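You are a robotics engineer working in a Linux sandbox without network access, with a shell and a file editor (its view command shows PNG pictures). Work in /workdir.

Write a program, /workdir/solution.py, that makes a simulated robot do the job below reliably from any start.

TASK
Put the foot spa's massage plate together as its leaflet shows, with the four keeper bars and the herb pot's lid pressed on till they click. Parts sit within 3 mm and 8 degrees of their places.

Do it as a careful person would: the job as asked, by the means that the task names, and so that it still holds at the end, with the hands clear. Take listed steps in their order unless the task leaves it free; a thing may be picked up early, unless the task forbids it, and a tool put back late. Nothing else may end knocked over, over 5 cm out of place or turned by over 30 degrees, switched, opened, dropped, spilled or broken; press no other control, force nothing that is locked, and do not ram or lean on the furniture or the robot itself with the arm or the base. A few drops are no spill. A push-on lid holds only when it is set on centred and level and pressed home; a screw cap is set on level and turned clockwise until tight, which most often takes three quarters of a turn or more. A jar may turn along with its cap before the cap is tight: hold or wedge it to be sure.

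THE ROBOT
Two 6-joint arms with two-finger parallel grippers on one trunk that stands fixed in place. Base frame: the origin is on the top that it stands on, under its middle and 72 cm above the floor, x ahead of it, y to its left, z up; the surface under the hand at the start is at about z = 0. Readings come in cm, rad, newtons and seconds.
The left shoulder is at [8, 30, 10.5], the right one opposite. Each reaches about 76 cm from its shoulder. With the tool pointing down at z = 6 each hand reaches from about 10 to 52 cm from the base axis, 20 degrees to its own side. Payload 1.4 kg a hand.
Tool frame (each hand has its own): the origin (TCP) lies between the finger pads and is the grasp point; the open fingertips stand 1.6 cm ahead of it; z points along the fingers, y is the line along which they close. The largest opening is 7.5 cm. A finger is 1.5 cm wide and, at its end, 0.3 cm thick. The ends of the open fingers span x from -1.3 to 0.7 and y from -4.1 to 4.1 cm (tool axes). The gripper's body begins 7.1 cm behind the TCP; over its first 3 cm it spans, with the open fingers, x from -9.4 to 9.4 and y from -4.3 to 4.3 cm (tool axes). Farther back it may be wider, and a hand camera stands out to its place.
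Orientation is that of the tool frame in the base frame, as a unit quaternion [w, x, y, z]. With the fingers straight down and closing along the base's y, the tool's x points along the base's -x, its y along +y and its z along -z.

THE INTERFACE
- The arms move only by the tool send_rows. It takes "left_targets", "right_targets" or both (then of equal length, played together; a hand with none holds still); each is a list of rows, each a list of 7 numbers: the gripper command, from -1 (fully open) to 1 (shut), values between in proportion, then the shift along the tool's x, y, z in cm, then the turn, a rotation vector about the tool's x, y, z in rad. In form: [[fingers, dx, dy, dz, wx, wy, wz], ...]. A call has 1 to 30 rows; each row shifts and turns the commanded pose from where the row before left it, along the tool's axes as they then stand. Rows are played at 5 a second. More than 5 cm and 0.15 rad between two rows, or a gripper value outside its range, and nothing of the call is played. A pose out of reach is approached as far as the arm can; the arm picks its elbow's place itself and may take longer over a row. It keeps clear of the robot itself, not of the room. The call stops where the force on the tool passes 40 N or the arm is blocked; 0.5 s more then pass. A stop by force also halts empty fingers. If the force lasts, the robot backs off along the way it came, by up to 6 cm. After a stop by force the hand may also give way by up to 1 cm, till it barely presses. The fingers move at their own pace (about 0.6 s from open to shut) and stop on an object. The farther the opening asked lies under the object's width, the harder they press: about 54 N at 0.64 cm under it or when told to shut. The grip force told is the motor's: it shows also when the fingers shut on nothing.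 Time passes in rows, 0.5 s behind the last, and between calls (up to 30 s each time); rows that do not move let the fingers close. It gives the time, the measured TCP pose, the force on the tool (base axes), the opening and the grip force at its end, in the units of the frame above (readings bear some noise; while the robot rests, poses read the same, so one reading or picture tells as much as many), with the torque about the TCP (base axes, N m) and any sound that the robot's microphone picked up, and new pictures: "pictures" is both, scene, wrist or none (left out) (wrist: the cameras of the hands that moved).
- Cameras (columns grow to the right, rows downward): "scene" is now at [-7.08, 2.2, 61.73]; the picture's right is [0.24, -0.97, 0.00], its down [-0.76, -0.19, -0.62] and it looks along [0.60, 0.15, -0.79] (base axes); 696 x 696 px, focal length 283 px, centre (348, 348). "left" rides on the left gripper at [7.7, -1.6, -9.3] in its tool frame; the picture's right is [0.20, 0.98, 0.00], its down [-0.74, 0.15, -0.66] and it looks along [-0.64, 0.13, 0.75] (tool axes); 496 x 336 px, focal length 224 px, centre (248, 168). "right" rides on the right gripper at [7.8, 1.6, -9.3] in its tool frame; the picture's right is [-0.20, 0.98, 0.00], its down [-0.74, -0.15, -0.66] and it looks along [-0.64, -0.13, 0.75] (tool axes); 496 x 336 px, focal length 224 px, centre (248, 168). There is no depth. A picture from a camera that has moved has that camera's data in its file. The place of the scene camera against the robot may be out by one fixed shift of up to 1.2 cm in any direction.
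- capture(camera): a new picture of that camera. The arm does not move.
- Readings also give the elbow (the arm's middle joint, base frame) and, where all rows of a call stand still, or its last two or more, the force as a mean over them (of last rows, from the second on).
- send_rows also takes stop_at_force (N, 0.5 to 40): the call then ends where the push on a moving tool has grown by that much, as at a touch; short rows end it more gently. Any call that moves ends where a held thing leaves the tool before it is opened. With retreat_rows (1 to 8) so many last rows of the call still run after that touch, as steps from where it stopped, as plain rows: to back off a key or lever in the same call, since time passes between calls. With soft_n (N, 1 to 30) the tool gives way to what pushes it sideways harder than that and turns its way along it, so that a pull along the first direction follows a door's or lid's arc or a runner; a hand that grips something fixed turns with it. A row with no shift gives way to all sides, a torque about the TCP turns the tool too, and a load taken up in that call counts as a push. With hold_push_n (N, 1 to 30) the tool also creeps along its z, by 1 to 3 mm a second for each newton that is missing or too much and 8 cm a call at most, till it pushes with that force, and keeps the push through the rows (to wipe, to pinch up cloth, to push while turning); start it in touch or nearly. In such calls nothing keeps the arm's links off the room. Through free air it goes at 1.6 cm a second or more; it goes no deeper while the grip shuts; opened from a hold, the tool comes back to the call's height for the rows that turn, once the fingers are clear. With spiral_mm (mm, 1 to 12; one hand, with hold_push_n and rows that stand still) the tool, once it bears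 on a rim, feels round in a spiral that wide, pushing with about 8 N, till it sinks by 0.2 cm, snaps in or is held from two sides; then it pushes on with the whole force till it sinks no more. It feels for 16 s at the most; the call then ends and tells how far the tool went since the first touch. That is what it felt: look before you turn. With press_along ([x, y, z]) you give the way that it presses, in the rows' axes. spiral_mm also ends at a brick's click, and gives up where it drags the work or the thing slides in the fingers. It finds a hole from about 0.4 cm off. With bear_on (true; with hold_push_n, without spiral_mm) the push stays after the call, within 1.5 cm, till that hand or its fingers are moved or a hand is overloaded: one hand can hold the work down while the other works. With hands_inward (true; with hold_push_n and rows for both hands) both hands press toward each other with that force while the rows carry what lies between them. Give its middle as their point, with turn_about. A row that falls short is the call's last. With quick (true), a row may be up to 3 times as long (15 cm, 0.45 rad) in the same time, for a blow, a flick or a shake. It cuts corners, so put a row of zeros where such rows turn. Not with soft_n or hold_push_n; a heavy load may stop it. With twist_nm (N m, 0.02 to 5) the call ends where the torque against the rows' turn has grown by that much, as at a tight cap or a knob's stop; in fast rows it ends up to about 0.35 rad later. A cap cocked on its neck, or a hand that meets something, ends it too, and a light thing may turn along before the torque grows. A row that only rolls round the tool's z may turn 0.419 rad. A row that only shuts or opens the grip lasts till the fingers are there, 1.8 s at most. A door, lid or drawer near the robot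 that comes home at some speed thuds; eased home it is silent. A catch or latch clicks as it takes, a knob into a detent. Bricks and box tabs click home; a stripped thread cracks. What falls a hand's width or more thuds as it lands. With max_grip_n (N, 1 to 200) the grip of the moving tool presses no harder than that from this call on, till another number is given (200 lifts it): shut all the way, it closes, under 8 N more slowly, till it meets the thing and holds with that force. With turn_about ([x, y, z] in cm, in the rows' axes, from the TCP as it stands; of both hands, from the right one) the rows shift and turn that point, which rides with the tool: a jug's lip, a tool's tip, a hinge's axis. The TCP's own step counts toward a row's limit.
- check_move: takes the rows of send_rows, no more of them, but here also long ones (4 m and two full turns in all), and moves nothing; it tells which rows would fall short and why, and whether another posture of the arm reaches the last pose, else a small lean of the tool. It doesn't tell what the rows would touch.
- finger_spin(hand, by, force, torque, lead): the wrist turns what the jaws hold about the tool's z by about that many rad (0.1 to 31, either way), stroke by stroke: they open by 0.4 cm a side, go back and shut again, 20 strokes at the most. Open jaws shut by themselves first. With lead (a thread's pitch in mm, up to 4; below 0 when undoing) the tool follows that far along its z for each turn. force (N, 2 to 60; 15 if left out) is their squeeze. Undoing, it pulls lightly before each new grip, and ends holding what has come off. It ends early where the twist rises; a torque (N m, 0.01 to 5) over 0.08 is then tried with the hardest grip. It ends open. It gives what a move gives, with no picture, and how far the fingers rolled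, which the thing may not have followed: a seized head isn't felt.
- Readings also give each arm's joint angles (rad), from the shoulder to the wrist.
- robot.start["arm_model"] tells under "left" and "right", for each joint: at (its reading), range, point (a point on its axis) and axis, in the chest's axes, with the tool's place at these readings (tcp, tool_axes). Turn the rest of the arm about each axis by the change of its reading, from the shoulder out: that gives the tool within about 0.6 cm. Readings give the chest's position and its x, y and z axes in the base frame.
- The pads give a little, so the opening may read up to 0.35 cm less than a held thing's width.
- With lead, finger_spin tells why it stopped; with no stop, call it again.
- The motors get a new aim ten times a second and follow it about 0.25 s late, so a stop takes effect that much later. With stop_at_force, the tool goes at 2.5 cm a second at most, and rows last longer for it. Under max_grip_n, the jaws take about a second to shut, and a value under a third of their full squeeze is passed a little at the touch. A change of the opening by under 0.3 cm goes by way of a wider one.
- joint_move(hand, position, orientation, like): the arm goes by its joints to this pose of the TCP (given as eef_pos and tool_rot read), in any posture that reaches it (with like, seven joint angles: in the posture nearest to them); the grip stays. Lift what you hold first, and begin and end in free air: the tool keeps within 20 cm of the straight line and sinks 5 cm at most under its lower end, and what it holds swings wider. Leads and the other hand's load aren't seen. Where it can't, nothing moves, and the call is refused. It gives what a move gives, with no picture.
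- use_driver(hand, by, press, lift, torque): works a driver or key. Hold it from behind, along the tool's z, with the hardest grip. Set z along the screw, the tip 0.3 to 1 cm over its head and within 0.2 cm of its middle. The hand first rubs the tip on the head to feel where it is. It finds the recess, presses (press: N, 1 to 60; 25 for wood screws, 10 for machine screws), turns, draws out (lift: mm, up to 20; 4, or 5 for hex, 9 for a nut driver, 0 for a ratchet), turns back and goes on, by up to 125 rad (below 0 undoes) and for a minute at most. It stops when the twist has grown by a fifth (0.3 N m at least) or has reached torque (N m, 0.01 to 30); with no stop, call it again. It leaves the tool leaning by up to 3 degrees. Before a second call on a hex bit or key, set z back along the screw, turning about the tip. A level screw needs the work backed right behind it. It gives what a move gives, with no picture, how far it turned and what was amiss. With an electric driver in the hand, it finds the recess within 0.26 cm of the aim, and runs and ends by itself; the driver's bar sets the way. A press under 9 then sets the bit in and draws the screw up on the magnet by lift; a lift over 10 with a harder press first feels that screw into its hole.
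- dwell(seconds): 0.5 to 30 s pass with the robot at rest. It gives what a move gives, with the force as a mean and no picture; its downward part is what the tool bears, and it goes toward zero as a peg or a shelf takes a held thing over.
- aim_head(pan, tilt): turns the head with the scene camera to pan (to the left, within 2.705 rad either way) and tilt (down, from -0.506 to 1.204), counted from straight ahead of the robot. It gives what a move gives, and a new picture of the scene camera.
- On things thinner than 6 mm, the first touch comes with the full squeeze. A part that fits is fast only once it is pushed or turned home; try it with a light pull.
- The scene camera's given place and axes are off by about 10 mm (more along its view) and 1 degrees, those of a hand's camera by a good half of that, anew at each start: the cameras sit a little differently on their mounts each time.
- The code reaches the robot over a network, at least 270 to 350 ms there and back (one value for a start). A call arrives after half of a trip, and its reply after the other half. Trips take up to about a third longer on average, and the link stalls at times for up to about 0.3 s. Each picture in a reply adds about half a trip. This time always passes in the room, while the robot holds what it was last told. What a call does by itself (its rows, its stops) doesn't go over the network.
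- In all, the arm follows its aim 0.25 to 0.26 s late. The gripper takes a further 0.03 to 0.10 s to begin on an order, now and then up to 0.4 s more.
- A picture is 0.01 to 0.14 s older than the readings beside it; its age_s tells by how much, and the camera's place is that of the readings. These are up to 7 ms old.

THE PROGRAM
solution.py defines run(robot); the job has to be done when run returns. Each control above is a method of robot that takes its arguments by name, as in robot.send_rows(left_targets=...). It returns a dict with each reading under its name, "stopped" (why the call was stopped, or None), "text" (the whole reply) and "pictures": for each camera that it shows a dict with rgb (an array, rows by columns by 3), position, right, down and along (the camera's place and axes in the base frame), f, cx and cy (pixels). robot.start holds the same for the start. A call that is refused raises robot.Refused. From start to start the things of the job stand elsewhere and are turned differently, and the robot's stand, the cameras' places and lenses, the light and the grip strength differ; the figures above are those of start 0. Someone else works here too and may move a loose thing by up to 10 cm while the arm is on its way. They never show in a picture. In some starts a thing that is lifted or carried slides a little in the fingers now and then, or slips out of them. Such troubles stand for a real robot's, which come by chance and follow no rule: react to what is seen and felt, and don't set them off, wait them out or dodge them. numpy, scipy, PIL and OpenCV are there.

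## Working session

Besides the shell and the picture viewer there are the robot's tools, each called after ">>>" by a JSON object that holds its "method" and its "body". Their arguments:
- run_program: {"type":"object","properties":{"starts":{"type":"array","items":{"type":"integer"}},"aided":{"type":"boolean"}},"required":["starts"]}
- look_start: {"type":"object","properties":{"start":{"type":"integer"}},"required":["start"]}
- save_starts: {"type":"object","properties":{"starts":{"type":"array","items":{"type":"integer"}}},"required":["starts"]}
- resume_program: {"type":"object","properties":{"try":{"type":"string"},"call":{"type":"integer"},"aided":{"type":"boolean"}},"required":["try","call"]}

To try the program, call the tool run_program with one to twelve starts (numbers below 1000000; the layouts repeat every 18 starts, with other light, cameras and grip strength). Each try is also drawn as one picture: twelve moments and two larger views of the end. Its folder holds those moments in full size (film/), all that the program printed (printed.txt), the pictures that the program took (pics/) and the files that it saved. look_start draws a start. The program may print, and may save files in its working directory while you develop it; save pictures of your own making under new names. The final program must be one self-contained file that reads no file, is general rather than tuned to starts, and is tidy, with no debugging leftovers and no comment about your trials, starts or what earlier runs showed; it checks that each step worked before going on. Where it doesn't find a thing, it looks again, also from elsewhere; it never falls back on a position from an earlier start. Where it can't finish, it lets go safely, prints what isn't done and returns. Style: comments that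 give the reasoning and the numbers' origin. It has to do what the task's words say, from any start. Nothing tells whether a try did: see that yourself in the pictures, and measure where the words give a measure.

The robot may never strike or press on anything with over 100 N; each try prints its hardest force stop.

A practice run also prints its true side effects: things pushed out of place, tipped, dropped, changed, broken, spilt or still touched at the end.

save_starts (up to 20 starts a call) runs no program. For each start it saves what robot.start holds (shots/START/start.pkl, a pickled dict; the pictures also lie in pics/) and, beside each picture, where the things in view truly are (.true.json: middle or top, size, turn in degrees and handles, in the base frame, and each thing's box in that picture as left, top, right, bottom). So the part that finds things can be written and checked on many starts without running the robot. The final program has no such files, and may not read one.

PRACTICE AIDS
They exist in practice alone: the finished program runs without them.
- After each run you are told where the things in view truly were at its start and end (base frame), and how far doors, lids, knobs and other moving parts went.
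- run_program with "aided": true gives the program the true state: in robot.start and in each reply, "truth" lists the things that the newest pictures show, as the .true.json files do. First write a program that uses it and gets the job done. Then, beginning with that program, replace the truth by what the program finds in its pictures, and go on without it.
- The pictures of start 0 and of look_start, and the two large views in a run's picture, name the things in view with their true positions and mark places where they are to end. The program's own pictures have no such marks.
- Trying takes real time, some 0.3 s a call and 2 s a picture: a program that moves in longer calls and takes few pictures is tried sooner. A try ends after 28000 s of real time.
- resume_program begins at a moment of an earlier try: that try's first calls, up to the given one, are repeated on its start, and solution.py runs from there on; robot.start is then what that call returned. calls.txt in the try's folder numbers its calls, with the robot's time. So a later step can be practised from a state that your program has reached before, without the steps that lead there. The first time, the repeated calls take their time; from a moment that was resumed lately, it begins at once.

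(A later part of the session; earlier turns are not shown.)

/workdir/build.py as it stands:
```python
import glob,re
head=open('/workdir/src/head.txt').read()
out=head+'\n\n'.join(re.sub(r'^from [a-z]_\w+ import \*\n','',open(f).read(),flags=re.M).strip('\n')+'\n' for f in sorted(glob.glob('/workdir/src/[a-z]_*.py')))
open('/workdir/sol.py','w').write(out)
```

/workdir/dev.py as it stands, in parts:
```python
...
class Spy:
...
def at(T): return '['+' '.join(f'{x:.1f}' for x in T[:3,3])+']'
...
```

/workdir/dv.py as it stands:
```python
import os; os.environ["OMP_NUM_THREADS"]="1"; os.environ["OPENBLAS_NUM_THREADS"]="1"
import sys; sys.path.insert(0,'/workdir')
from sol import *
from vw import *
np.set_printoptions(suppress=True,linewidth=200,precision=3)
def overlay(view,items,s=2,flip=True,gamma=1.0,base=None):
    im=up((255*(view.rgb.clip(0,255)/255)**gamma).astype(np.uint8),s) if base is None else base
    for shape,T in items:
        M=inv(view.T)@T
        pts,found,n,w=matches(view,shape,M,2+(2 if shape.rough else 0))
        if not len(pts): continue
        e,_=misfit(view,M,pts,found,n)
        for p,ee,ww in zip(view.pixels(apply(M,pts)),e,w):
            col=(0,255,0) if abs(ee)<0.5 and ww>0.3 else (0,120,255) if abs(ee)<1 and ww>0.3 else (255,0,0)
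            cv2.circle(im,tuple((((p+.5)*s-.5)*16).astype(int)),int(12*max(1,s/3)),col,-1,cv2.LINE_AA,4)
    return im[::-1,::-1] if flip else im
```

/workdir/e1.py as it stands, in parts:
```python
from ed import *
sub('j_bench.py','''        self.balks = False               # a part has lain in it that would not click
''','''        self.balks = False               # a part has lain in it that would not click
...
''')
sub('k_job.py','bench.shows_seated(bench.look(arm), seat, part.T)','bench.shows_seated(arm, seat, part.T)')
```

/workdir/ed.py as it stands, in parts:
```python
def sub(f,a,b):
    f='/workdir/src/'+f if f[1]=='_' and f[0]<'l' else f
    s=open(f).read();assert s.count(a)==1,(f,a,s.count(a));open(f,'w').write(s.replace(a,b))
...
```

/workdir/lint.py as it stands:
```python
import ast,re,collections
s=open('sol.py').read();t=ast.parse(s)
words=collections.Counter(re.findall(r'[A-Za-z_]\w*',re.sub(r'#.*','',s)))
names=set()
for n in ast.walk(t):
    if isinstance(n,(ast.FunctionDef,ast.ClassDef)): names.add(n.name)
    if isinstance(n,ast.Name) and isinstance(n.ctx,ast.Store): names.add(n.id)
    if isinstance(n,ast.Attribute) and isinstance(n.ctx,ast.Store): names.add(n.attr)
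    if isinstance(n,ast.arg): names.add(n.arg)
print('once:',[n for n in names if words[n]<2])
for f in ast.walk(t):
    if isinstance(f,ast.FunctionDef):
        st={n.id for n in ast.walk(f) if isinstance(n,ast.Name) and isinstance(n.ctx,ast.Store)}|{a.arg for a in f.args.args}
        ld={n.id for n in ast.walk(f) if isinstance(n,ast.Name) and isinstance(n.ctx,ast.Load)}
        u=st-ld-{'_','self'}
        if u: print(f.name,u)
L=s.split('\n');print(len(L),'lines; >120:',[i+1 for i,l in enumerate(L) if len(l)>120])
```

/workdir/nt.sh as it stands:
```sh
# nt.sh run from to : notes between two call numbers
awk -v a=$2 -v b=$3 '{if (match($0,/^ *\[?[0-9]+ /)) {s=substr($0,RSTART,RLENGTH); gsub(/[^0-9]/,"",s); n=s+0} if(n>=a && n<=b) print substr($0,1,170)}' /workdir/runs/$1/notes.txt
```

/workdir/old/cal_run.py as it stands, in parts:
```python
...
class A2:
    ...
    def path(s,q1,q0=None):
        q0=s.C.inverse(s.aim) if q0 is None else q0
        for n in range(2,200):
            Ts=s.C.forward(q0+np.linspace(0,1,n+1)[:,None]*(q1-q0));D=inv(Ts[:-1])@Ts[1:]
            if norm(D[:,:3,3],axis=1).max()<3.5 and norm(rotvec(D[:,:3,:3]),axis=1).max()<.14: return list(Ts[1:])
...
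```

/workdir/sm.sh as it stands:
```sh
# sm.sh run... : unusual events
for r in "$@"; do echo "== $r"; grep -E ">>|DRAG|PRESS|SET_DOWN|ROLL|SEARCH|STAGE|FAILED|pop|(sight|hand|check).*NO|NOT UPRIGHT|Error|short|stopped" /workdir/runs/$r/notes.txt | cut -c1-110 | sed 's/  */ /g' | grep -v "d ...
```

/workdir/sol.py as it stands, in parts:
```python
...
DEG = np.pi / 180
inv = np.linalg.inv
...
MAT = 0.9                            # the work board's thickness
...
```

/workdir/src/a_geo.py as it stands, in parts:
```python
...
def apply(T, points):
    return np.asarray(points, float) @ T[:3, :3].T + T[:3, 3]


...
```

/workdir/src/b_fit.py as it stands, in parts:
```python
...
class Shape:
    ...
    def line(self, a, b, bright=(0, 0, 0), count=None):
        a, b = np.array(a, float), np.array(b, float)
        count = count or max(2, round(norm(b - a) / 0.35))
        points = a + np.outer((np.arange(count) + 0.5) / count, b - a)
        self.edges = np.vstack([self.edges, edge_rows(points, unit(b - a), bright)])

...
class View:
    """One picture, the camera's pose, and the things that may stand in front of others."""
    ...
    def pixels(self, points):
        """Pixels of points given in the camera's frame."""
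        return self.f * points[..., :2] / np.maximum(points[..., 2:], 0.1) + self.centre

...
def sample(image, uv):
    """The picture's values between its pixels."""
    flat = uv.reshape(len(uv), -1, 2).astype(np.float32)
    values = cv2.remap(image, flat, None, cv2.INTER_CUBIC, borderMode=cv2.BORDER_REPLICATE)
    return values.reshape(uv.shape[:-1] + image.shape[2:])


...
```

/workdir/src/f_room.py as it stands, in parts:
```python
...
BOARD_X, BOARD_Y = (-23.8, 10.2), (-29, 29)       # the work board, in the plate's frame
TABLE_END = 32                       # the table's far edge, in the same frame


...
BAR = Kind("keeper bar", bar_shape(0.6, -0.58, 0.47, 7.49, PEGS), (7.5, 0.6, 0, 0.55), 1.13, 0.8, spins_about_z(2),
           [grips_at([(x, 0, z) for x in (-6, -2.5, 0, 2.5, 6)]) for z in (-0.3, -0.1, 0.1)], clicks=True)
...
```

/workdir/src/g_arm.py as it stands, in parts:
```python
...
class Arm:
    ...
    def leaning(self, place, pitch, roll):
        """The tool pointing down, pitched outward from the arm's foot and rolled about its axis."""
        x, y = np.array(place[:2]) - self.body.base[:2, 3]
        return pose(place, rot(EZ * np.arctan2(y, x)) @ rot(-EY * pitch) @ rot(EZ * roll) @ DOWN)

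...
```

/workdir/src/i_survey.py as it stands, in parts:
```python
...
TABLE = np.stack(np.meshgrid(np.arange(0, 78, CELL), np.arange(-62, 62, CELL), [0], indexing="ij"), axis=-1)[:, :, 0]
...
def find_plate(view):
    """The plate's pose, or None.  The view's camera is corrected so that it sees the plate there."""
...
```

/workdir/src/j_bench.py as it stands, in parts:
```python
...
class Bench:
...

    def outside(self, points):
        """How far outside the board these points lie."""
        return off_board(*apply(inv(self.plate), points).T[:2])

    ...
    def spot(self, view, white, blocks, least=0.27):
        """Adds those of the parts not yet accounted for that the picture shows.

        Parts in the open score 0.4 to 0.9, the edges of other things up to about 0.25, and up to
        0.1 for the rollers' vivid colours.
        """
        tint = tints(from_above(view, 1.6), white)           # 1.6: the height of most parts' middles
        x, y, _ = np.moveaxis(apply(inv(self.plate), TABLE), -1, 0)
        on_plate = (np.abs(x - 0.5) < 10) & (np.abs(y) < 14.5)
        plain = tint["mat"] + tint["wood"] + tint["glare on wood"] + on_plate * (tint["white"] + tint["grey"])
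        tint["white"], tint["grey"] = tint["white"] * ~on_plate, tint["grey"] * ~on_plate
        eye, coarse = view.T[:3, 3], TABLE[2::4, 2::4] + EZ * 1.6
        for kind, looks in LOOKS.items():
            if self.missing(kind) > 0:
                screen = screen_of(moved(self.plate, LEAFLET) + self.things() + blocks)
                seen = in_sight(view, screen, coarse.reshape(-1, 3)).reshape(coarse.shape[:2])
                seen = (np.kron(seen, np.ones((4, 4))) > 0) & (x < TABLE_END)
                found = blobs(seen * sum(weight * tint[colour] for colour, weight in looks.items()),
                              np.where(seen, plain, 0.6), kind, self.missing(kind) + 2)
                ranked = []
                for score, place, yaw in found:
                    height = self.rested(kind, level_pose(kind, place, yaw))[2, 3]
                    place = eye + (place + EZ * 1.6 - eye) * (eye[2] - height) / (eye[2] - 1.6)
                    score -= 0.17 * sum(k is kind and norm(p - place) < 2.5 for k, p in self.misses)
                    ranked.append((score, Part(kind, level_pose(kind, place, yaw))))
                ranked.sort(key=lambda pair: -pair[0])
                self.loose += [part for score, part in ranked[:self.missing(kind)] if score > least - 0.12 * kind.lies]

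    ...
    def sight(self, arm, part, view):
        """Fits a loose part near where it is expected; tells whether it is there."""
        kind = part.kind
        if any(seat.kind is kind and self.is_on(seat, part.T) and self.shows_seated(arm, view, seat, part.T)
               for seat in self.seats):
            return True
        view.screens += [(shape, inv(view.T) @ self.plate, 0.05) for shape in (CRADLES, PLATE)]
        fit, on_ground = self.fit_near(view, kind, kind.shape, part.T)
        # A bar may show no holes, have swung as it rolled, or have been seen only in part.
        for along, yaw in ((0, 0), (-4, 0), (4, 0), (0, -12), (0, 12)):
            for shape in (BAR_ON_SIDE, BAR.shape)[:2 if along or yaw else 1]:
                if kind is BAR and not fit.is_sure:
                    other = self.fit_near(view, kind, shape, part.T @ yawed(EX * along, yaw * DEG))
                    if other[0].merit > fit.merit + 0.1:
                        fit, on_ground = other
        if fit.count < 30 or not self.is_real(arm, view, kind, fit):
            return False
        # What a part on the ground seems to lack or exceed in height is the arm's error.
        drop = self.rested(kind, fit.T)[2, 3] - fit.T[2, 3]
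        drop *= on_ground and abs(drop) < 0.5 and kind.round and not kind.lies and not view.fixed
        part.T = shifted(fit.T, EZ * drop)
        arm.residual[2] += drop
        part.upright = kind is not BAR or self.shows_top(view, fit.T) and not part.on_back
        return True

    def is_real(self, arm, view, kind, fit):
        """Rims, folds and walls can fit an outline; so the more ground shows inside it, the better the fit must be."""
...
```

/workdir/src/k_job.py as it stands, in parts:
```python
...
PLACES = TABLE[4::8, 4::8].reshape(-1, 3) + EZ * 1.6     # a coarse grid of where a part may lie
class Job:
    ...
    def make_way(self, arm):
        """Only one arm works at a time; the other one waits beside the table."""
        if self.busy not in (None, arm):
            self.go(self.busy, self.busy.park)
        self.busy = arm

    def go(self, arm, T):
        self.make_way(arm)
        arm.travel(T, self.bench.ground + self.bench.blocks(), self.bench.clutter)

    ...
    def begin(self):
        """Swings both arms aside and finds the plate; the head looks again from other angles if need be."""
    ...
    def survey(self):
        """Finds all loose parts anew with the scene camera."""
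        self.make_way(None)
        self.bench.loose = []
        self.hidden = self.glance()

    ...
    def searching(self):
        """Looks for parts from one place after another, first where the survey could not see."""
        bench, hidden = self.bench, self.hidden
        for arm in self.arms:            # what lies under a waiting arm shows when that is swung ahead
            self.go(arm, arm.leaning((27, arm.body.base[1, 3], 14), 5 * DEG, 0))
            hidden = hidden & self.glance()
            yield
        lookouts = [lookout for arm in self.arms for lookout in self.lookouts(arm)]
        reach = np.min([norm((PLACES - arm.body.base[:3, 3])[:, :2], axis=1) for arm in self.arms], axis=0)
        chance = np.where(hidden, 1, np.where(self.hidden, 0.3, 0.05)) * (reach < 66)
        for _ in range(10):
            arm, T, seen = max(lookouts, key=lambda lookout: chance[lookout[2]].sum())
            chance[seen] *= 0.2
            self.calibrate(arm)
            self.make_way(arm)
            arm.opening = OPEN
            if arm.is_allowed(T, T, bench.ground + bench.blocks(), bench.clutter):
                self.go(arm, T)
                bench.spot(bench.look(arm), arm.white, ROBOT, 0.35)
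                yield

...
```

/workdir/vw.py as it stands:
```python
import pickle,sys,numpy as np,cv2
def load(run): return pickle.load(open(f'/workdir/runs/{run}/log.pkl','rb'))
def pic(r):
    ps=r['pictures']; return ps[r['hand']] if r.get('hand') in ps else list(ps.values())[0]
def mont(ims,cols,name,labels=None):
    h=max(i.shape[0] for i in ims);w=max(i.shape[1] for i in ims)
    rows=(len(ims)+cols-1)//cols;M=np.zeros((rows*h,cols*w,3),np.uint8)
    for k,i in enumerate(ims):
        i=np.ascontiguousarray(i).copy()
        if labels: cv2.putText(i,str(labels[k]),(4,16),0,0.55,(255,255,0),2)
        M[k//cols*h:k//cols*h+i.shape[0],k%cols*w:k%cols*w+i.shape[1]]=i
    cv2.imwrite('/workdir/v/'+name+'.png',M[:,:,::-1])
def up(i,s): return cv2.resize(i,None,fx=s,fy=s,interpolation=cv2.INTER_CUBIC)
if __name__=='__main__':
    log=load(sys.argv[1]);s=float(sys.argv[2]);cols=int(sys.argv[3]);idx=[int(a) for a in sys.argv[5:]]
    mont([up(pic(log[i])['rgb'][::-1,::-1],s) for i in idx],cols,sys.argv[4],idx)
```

>>> {"method": "run_program", "body": {"starts": [70,55,56,58,59,60], "aided": true}}

```text
start 70: the program ran to its end; ended at 1119 s after 398 calls; force stops 0; side effects: none; picture: runs/022_start70/film.png
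truly, at the start (base frame, cm): ribbed brown roller middle [51.4, 3.5, 2.6], turned -90.0 degrees; ribbed brown roller middle [39.4, -41.5, 2.6], turned -90.0 degrees; knobbed orange roller middle [51.4, -41.5, 2.6], turned -90.0 degrees; knobbed orange roller middle [39.4, 3.5, 2.6], turned -90.0 degrees; fluted teal roller middle [45.4, 3.5, 2.6], turned -90.0 degrees; fluted teal roller middle [45.4, -41.5, 2.6], turned -90.0 degrees; pumice disc middle [22.7, -14.0, 2.6], turned -1.0 degrees; herb pot middle [16.8, -20.6, 1.4], turned 147.0 degrees; keeper bar middle [13.7, -43.4, 0.6], turned 143.0 degrees; keeper bar middle [31.5, 0.5, 1.5], turned -2.0 degrees; keeper bar middle [27.9, -42.6, 1.5], turned 169.0 degrees; keeper bar middle [21.4, 0.4, 1.4], turned -30.0 degrees; herb pot lid middle [30.1, -24.1, 1.7], turned -117.0 degrees; yellow t-shirt middle [34.6, 25.4, 3.0]; massage plate middle [45.3, -19.0, 2.8], turned -90.0 degrees; massage work board middle [38.5, -19.0, 1.4], turned -90.0 degrees
truly, at the end (base frame, cm): ribbed brown roller middle [40.3, -11.0, 3.3], turned -90.0 degrees; ribbed brown roller middle [40.3, -27.0, 3.3], turned -91.0 degrees; knobbed orange roller middle [45.4, -26.9, 3.3], turned 90.0 degrees; knobbed orange roller middle [45.3, -11.0, 3.3], turned -90.0 degrees; fluted teal roller middle [50.3, -10.9, 3.3], turned -89.0 degrees; fluted teal roller middle [50.4, -27.0, 3.3], turned 90.0 degrees; pumice disc middle [41.3, -19.0, 3.2], turned -97.0 degrees; herb pot middle [49.4, -18.9, 2.9], turned 87.0 degrees; keeper bar middle [45.3, -7.5, 4.5], turned -90.0 degrees; keeper bar middle [45.3, -14.5, 4.5], turned -90.0 degrees; keeper bar middle [45.3, -30.5, 4.5], turned -90.0 degrees; keeper bar middle [45.3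, -23.5, 4.5], turned -90.0 degrees; herb pot lid middle [49.4, -18.9, 4.6], turned 17.0 degrees; green t-shirt middle [33.9, -61.0, 2.6]; yellow t-shirt middle [34.6, 25.4, 3.0]; massage work board middle [38.5, -19.0, 1.4], turned -90.0 degrees
truly, parts that move: flat batteries drawer slides from 0 (shut) to 90 (open) mm: 0 at the start, 0 to 0 on the way, 0 at the end
[166] trouble: the keeper bar slipped out of the fingers
[179] trouble: the keeper bar slipped out of the fingers
[251] trouble: the keeper bar is not where it was seen
[285] trouble: the fingers missed the keeper bar
[294] trouble: the keeper bar is not where it was seen
[303] trouble: the keeper bar is not where it was seen
[398] done: all parts are in place, and the bars and the lid clicked

start 55: the program ran to its end; ended at 935 s after 349 calls; force stops 0; side effects: none; picture: runs/022_start55/film.png
truly, at the start (base frame, cm): ribbed brown roller middle [51.4, 13.5, 2.6], turned -90.0 degrees; ribbed brown roller middle [39.4, -31.5, 2.6], turned -90.0 degrees; knobbed orange roller middle [51.4, -31.5, 2.6], turned -90.0 degrees; knobbed orange roller middle [39.4, 13.5, 2.6], turned -90.0 degrees; fluted teal roller middle [45.4, 13.5, 2.6], turned -90.0 degrees; fluted teal roller middle [45.4, -31.5, 2.6], turned -90.0 degrees; pumice disc middle [12.0, 16.1, 1.7], turned -127.0 degrees; herb pot middle [16.0, -13.4, 1.4], turned 81.0 degrees; keeper bar middle [32.6, -19.7, 1.5], turned 7.0 degrees; keeper bar middle [23.5, -8.7, 1.5], turned 161.0 degrees; keeper bar middle [14.9, -25.5, 0.6], turned 11.0 degrees; keeper bar middle [27.5, 8.2, 1.5], turned -141.0 degrees; herb pot lid middle [10.4, -0.7, 0.8], turned -143.0 degrees; yellow t-shirt middle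 [34.6, 35.4, 3.0]; massage plate middle [45.3, -9.0, 2.8], turned -90.0 degrees; massage work board middle [38.5, -9.0, 1.4], turned -90.0 degrees
truly, at the end (base frame, cm): ribbed brown roller middle [40.4, -1.0, 3.3], turned -90.0 degrees; ribbed brown roller middle [40.4, -17.0, 3.3], turned -90.0 degrees; knobbed orange roller middle [45.3, -17.0, 3.3], turned 91.0 degrees; knobbed orange roller middle [45.4, -0.9, 3.3], turned -90.0 degrees; fluted teal roller middle [50.4, -0.9, 3.3], turned -90.0 degrees; fluted teal roller middle [50.4, -17.0, 3.3], turned -90.0 degrees; pumice disc middle [41.4, -9.0, 3.2], turned 177.0 degrees; herb pot middle [49.3, -8.9, 2.9], turned 40.0 degrees; keeper bar middle [45.3, -13.5, 4.5], turned -90.0 degrees; keeper bar middle [45.3, -20.5, 4.5], turned 90.0 degrees; keeper bar middle [45.3, 2.5, 4.5], turned -90.0 degrees; keeper bar middle [45.3, -4.5, 4.5], turned 90.0 degrees; herb pot lid middle [49.3, -8.9, 4.6], turned 136.0 degrees; green t-shirt middle [33.9, -51.0, 2.6]; yellow t-shirt middle [34.6, 35.4, 3.0]; folded child's t-shirt middle [59.0, -54.0, 3.1], turned -89.0 degrees
[349] done: all parts are in place, and the bars and the lid clicked

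start 56: the program ran to its end; ended at 954 s after 352 calls; force stops 0; side effects: none; picture: runs/022_start56/film.png
truly, at the start (base frame, cm): ribbed brown roller middle [51.4, 8.5, 2.6], turned -90.0 degrees; ribbed brown roller middle [39.4, -36.5, 2.6], turned -90.0 degrees; knobbed orange roller middle [51.4, -36.5, 2.6], turned -90.0 degrees; knobbed orange roller middle [39.4, 8.5, 2.6], turned -90.0 degrees; fluted teal roller middle [45.4, 8.5, 2.6], turned -90.0 degrees; fluted teal roller middle [45.4, -36.5, 2.6], turned -90.0 degrees; pumice disc middle [19.7, -10.7, 2.2], turned -98.0 degrees; herb pot middle [31.3, 2.0, 2.3], turned 117.0 degrees; keeper bar middle [31.7, -26.8, 1.5], turned -13.0 degrees; keeper bar middle [14.1, -7.7, 0.6], turned -178.0 degrees; keeper bar middle [25.5, 5.5, 1.5], turned 2.0 degrees; herb pot lid middle [15.8, -19.5, 0.8], turned 70.0 degrees; yellow t-shirt middle [34.6, 30.4, 3.0]; massage plate middle [45.3, -14.0, 2.8], turned -90.0 degrees; massage work board middle [38.5, -14.0, 1.4], turned -90.0 degrees; green t-shirt middle [33.9, -56.0, 2.6]
truly, at the end (base frame, cm): ribbed brown roller middle [40.3, -6.0, 3.3], turned -90.0 degrees; ribbed brown roller middle [40.4, -21.9, 3.3], turned -90.0 degrees; knobbed orange roller middle [45.4, -22.0, 3.3], turned 90.0 degrees; knobbed orange roller middle [45.4, -6.0, 3.3], turned -90.0 degrees; fluted teal roller middle [50.4, -6.0, 3.3], turned -90.0 degrees; fluted teal roller middle [50.4, -22.0, 3.3], turned -90.0 degrees; pumice disc middle [41.4, -14.0, 3.2], turned -163.0 degrees; herb pot middle [49.4, -14.0, 2.9], turned 96.0 degrees; keeper bar middle [45.4, -2.5, 4.5], turned -90.0 degrees; keeper bar middle [45.4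, -25.5, 4.5], turned 90.0 degrees; keeper bar middle [45.4, -18.5, 4.5], turned 90.0 degrees; keeper bar middle [45.4, -9.5, 4.5], turned -90.0 degrees; herb pot lid middle [49.4, -14.0, 4.6], turned -121.0 degrees; green t-shirt middle [33.9, -56.0, 2.6]; yellow t-shirt middle [34.6, 30.4, 3.0]; folded child's t-shirt middle [59.0, -59.0, 3.1], turned -89.0 degrees
[233] the keeper bar did not go in; lifting it for another try
[352] done: all parts are in place, and the bars and the lid clicked

start 58: the program ran to its end; ended at 942 s after 360 calls; force stops 0; side effects: none; picture: runs/022_start58/film.png
truly, at the start (base frame, cm): ribbed brown roller middle [51.4, 8.5, 2.6], turned -90.0 degrees; ribbed brown roller middle [39.4, -36.5, 2.6], turned -90.0 degrees; knobbed orange roller middle [51.4, -36.5, 2.6], turned -90.0 degrees; knobbed orange roller middle [39.4, 8.5, 2.6], turned -90.0 degrees; fluted teal roller middle [45.4, 8.5, 2.6], turned -90.0 degrees; fluted teal roller middle [45.4, -36.5, 2.6], turned -90.0 degrees; pumice disc middle [24.0, 1.4, 2.6], turned 50.0 degrees; herb pot middle [20.0, -32.1, 1.9], turned 159.0 degrees; keeper bar middle [39.3, -44.2, 0.6], turned 90.0 degrees; keeper bar middle [20.8, -6.7, 1.4], turned 93.0 degrees; keeper bar middle [32.6, -33.5, 1.5], turned 17.0 degrees; keeper bar middle [17.4, -21.8, 1.1], turned -82.0 degrees; herb pot lid middle [14.2, -12.8, 0.8], turned 139.0 degrees; yellow t-shirt middle [34.6, 30.4, 3.0]; massage plate middle [45.3, -14.0, 2.8], turned -90.0 degrees; massage work board middle [38.5, -14.0, 1.4], turned -90.0 degrees
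truly, at the end (base frame, cm): ribbed brown roller middle [40.3, -6.0, 3.3], turned -90.0 degrees; ribbed brown roller middle [40.4, -22.1, 3.3], turned -90.0 degrees; knobbed orange roller middle [45.3, -22.1, 3.3], turned -90.0 degrees; knobbed orange roller middle [45.3, -6.0, 3.3], turned -90.0 degrees; fluted teal roller middle [50.4, -5.9, 3.3], turned -90.0 degrees; fluted teal roller middle [50.4, -22.0, 3.3], turned -90.0 degrees; pumice disc middle [41.4, -14.0, 3.2], turned 85.0 degrees; herb pot middle [49.4, -14.1, 2.9], turned 18.0 degrees; keeper bar middle [45.3, -9.5, 4.5], turned 89.0 degrees; keeper bar middle [45.3, -18.5, 4.5], turned 90.0 degrees; keeper bar middle [45.3, -25.5, 4.5], turned 90.0 degrees; keeper bar middle [45.3, -2.5, 4.5], turned -90.0 degrees; herb pot lid middle [49.4, -14.1, 4.6], turned -60.0 degrees; green t-shirt middle [34.0, -55.9, 2.3]; yellow t-shirt middle [34.6, 30.4, 3.0]
[360] done: all parts are in place, and the bars and the lid clicked

start 59: the program ran to its end; ended at 1013 s after 365 calls; force stops 0; side effects: none; picture: runs/022_start59/film.png
truly, at the start (base frame, cm): ribbed brown roller middle [46.4, 18.5, 2.6], turned -90.0 degrees; ribbed brown roller middle [34.4, -26.5, 2.6], turned -90.0 degrees; knobbed orange roller middle [46.4, -26.5, 2.6], turned -90.0 degrees; knobbed orange roller middle [34.4, 18.5, 2.6], turned -90.0 degrees; fluted teal roller middle [40.4, 18.5, 2.6], turned -90.0 degrees; fluted teal roller middle [40.4, -26.5, 2.6], turned -90.0 degrees; pumice disc middle [41.2, 26.5, 2.2], turned -90.0 degrees; herb pot middle [10.5, -0.1, 1.4], turned -167.0 degrees; keeper bar middle [11.7, -11.1, 0.6], turned -157.0 degrees; keeper bar middle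 [26.5, 15.5, 1.5], turned -2.0 degrees; keeper bar middle [20.5, -23.5, 1.5], turned -3.0 degrees; keeper bar middle [21.2, 6.9, 1.5], turned 178.0 degrees; herb pot lid middle [13.2, 15.1, 0.8], turned 28.0 degrees; yellow t-shirt middle [29.6, 40.4, 3.0]; green t-shirt middle [28.9, -46.0, 2.6]; folded child's t-shirt middle [54.0, -49.0, 3.1], turned -89.0 degrees
truly, at the end (base frame, cm): ribbed brown roller middle [35.3, 3.9, 3.3], turned -90.0 degrees; ribbed brown roller middle [35.3, -12.0, 3.3], turned -90.0 degrees; knobbed orange roller middle [40.3, -12.0, 3.3], turned -89.0 degrees; knobbed orange roller middle [40.3, 4.0, 3.3], turned -90.0 degrees; fluted teal roller middle [45.4, 4.1, 3.3], turned -90.0 degrees; fluted teal roller middle [45.4, -12.1, 3.3], turned -90.0 degrees; pumice disc middle [36.3, -4.0, 3.2], turned 105.0 degrees; herb pot middle [44.4, -4.0, 2.9], turned -178.0 degrees; keeper bar middle [40.3, 0.5, 4.5], turned -90.0 degrees; keeper bar middle [40.3, 7.5, 4.5], turned 90.0 degrees; keeper bar middle [40.3, -15.5, 4.5], turned -90.0 degrees; keeper bar middle [40.3, -8.5, 4.5], turned 90.0 degrees; herb pot lid middle [44.4, -4.0, 4.6], turned -165.0 degrees; green t-shirt middle [28.9, -46.0, 2.6]; yellow t-shirt middle [29.6, 40.4, 3.0]; folded child's t-shirt middle [54.0, -49.0, 3.1], turned -89.0 degrees
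[255] trouble: the fingers missed the herb pot
[266] trouble: the herb pot is not where it was seen
[365] done: all parts are in place, and the bars and the lid clicked

start 60: the program ran to its end; ended at 978 s after 351 calls; force stops 0; side effects: none; picture: runs/022_start60/film.png
truly, at the start (base frame, cm): ribbed brown roller middle [51.4, 13.5, 2.6], turned -90.0 degrees; ribbed brown roller middle [39.4, -31.5, 2.6], turned -90.0 degrees; knobbed orange roller middle [51.4, -31.5, 2.6], turned -90.0 degrees; knobbed orange roller middle [39.4, 13.5, 2.6], turned -90.0 degrees; fluted teal roller middle [45.4, 13.5, 2.6], turned -90.0 degrees; fluted teal roller middle [45.4, -31.5, 2.6], turned -90.0 degrees; pumice disc middle [19.8, -11.5, 2.2], turned 31.0 degrees; herb pot middle [30.2, -2.4, 2.3], turned -38.0 degrees; keeper bar middle [32.8, -32.2, 1.5], turned -17.0 degrees; keeper bar middle [53.3, 26.4, 0.6], turned -109.0 degrees; keeper bar middle [20.7, -28.8, 1.2], turned 167.0 degrees; keeper bar middle [29.5, 14.8, 1.5], turned -152.0 degrees; herb pot lid middle [14.6, 0.4, 0.8], turned 106.0 degrees; yellow t-shirt middle [34.6, 35.4, 3.0]; massage plate middle [45.3, -9.0, 2.8], turned -90.0 degrees; massage work board middle [38.5, -9.0, 1.4], turned -90.0 degrees
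truly, at the end (base frame, cm): ribbed brown roller middle [40.4, -1.0, 3.3], turned 90.0 degrees; ribbed brown roller middle [40.4, -17.0, 3.3], turned -90.0 degrees; knobbed orange roller middle [45.3, -17.0, 3.3], turned 90.0 degrees; knobbed orange roller middle [45.3, -1.0, 3.3], turned -90.0 degrees; fluted teal roller middle [50.4, -0.9, 3.3], turned -90.0 degrees; fluted teal roller middle [50.3, -17.0, 3.3], turned -90.0 degrees; pumice disc middle [41.4, -9.0, 3.2], turned -37.0 degrees; herb pot middle [49.4, -9.0, 2.9], turned 84.0 degrees; keeper bar middle [45.3, -20.5, 4.5], turned -90.0 degrees; keeper bar middle [45.3, -4.5, 4.5], turned -90.0 degrees; keeper bar middle [45.3, -13.5, 4.5], turned 91.0 degrees; keeper bar middle [45.3, 2.5, 4.5], turned -89.0 degrees; herb pot lid middle [49.4, -9.0, 4.6], turned 47.0 degrees; green t-shirt middle [33.9, -51.0, 2.6]; yellow t-shirt middle [34.6, 35.4, 3.0]; folded child's t-shirt middle [59.0, -54.0, 3.1], turned -89.0 degrees
[101] trouble: the orange roller slipped out of the fingers
[351] done: all parts are in place, and the bars and the lid clicked
```

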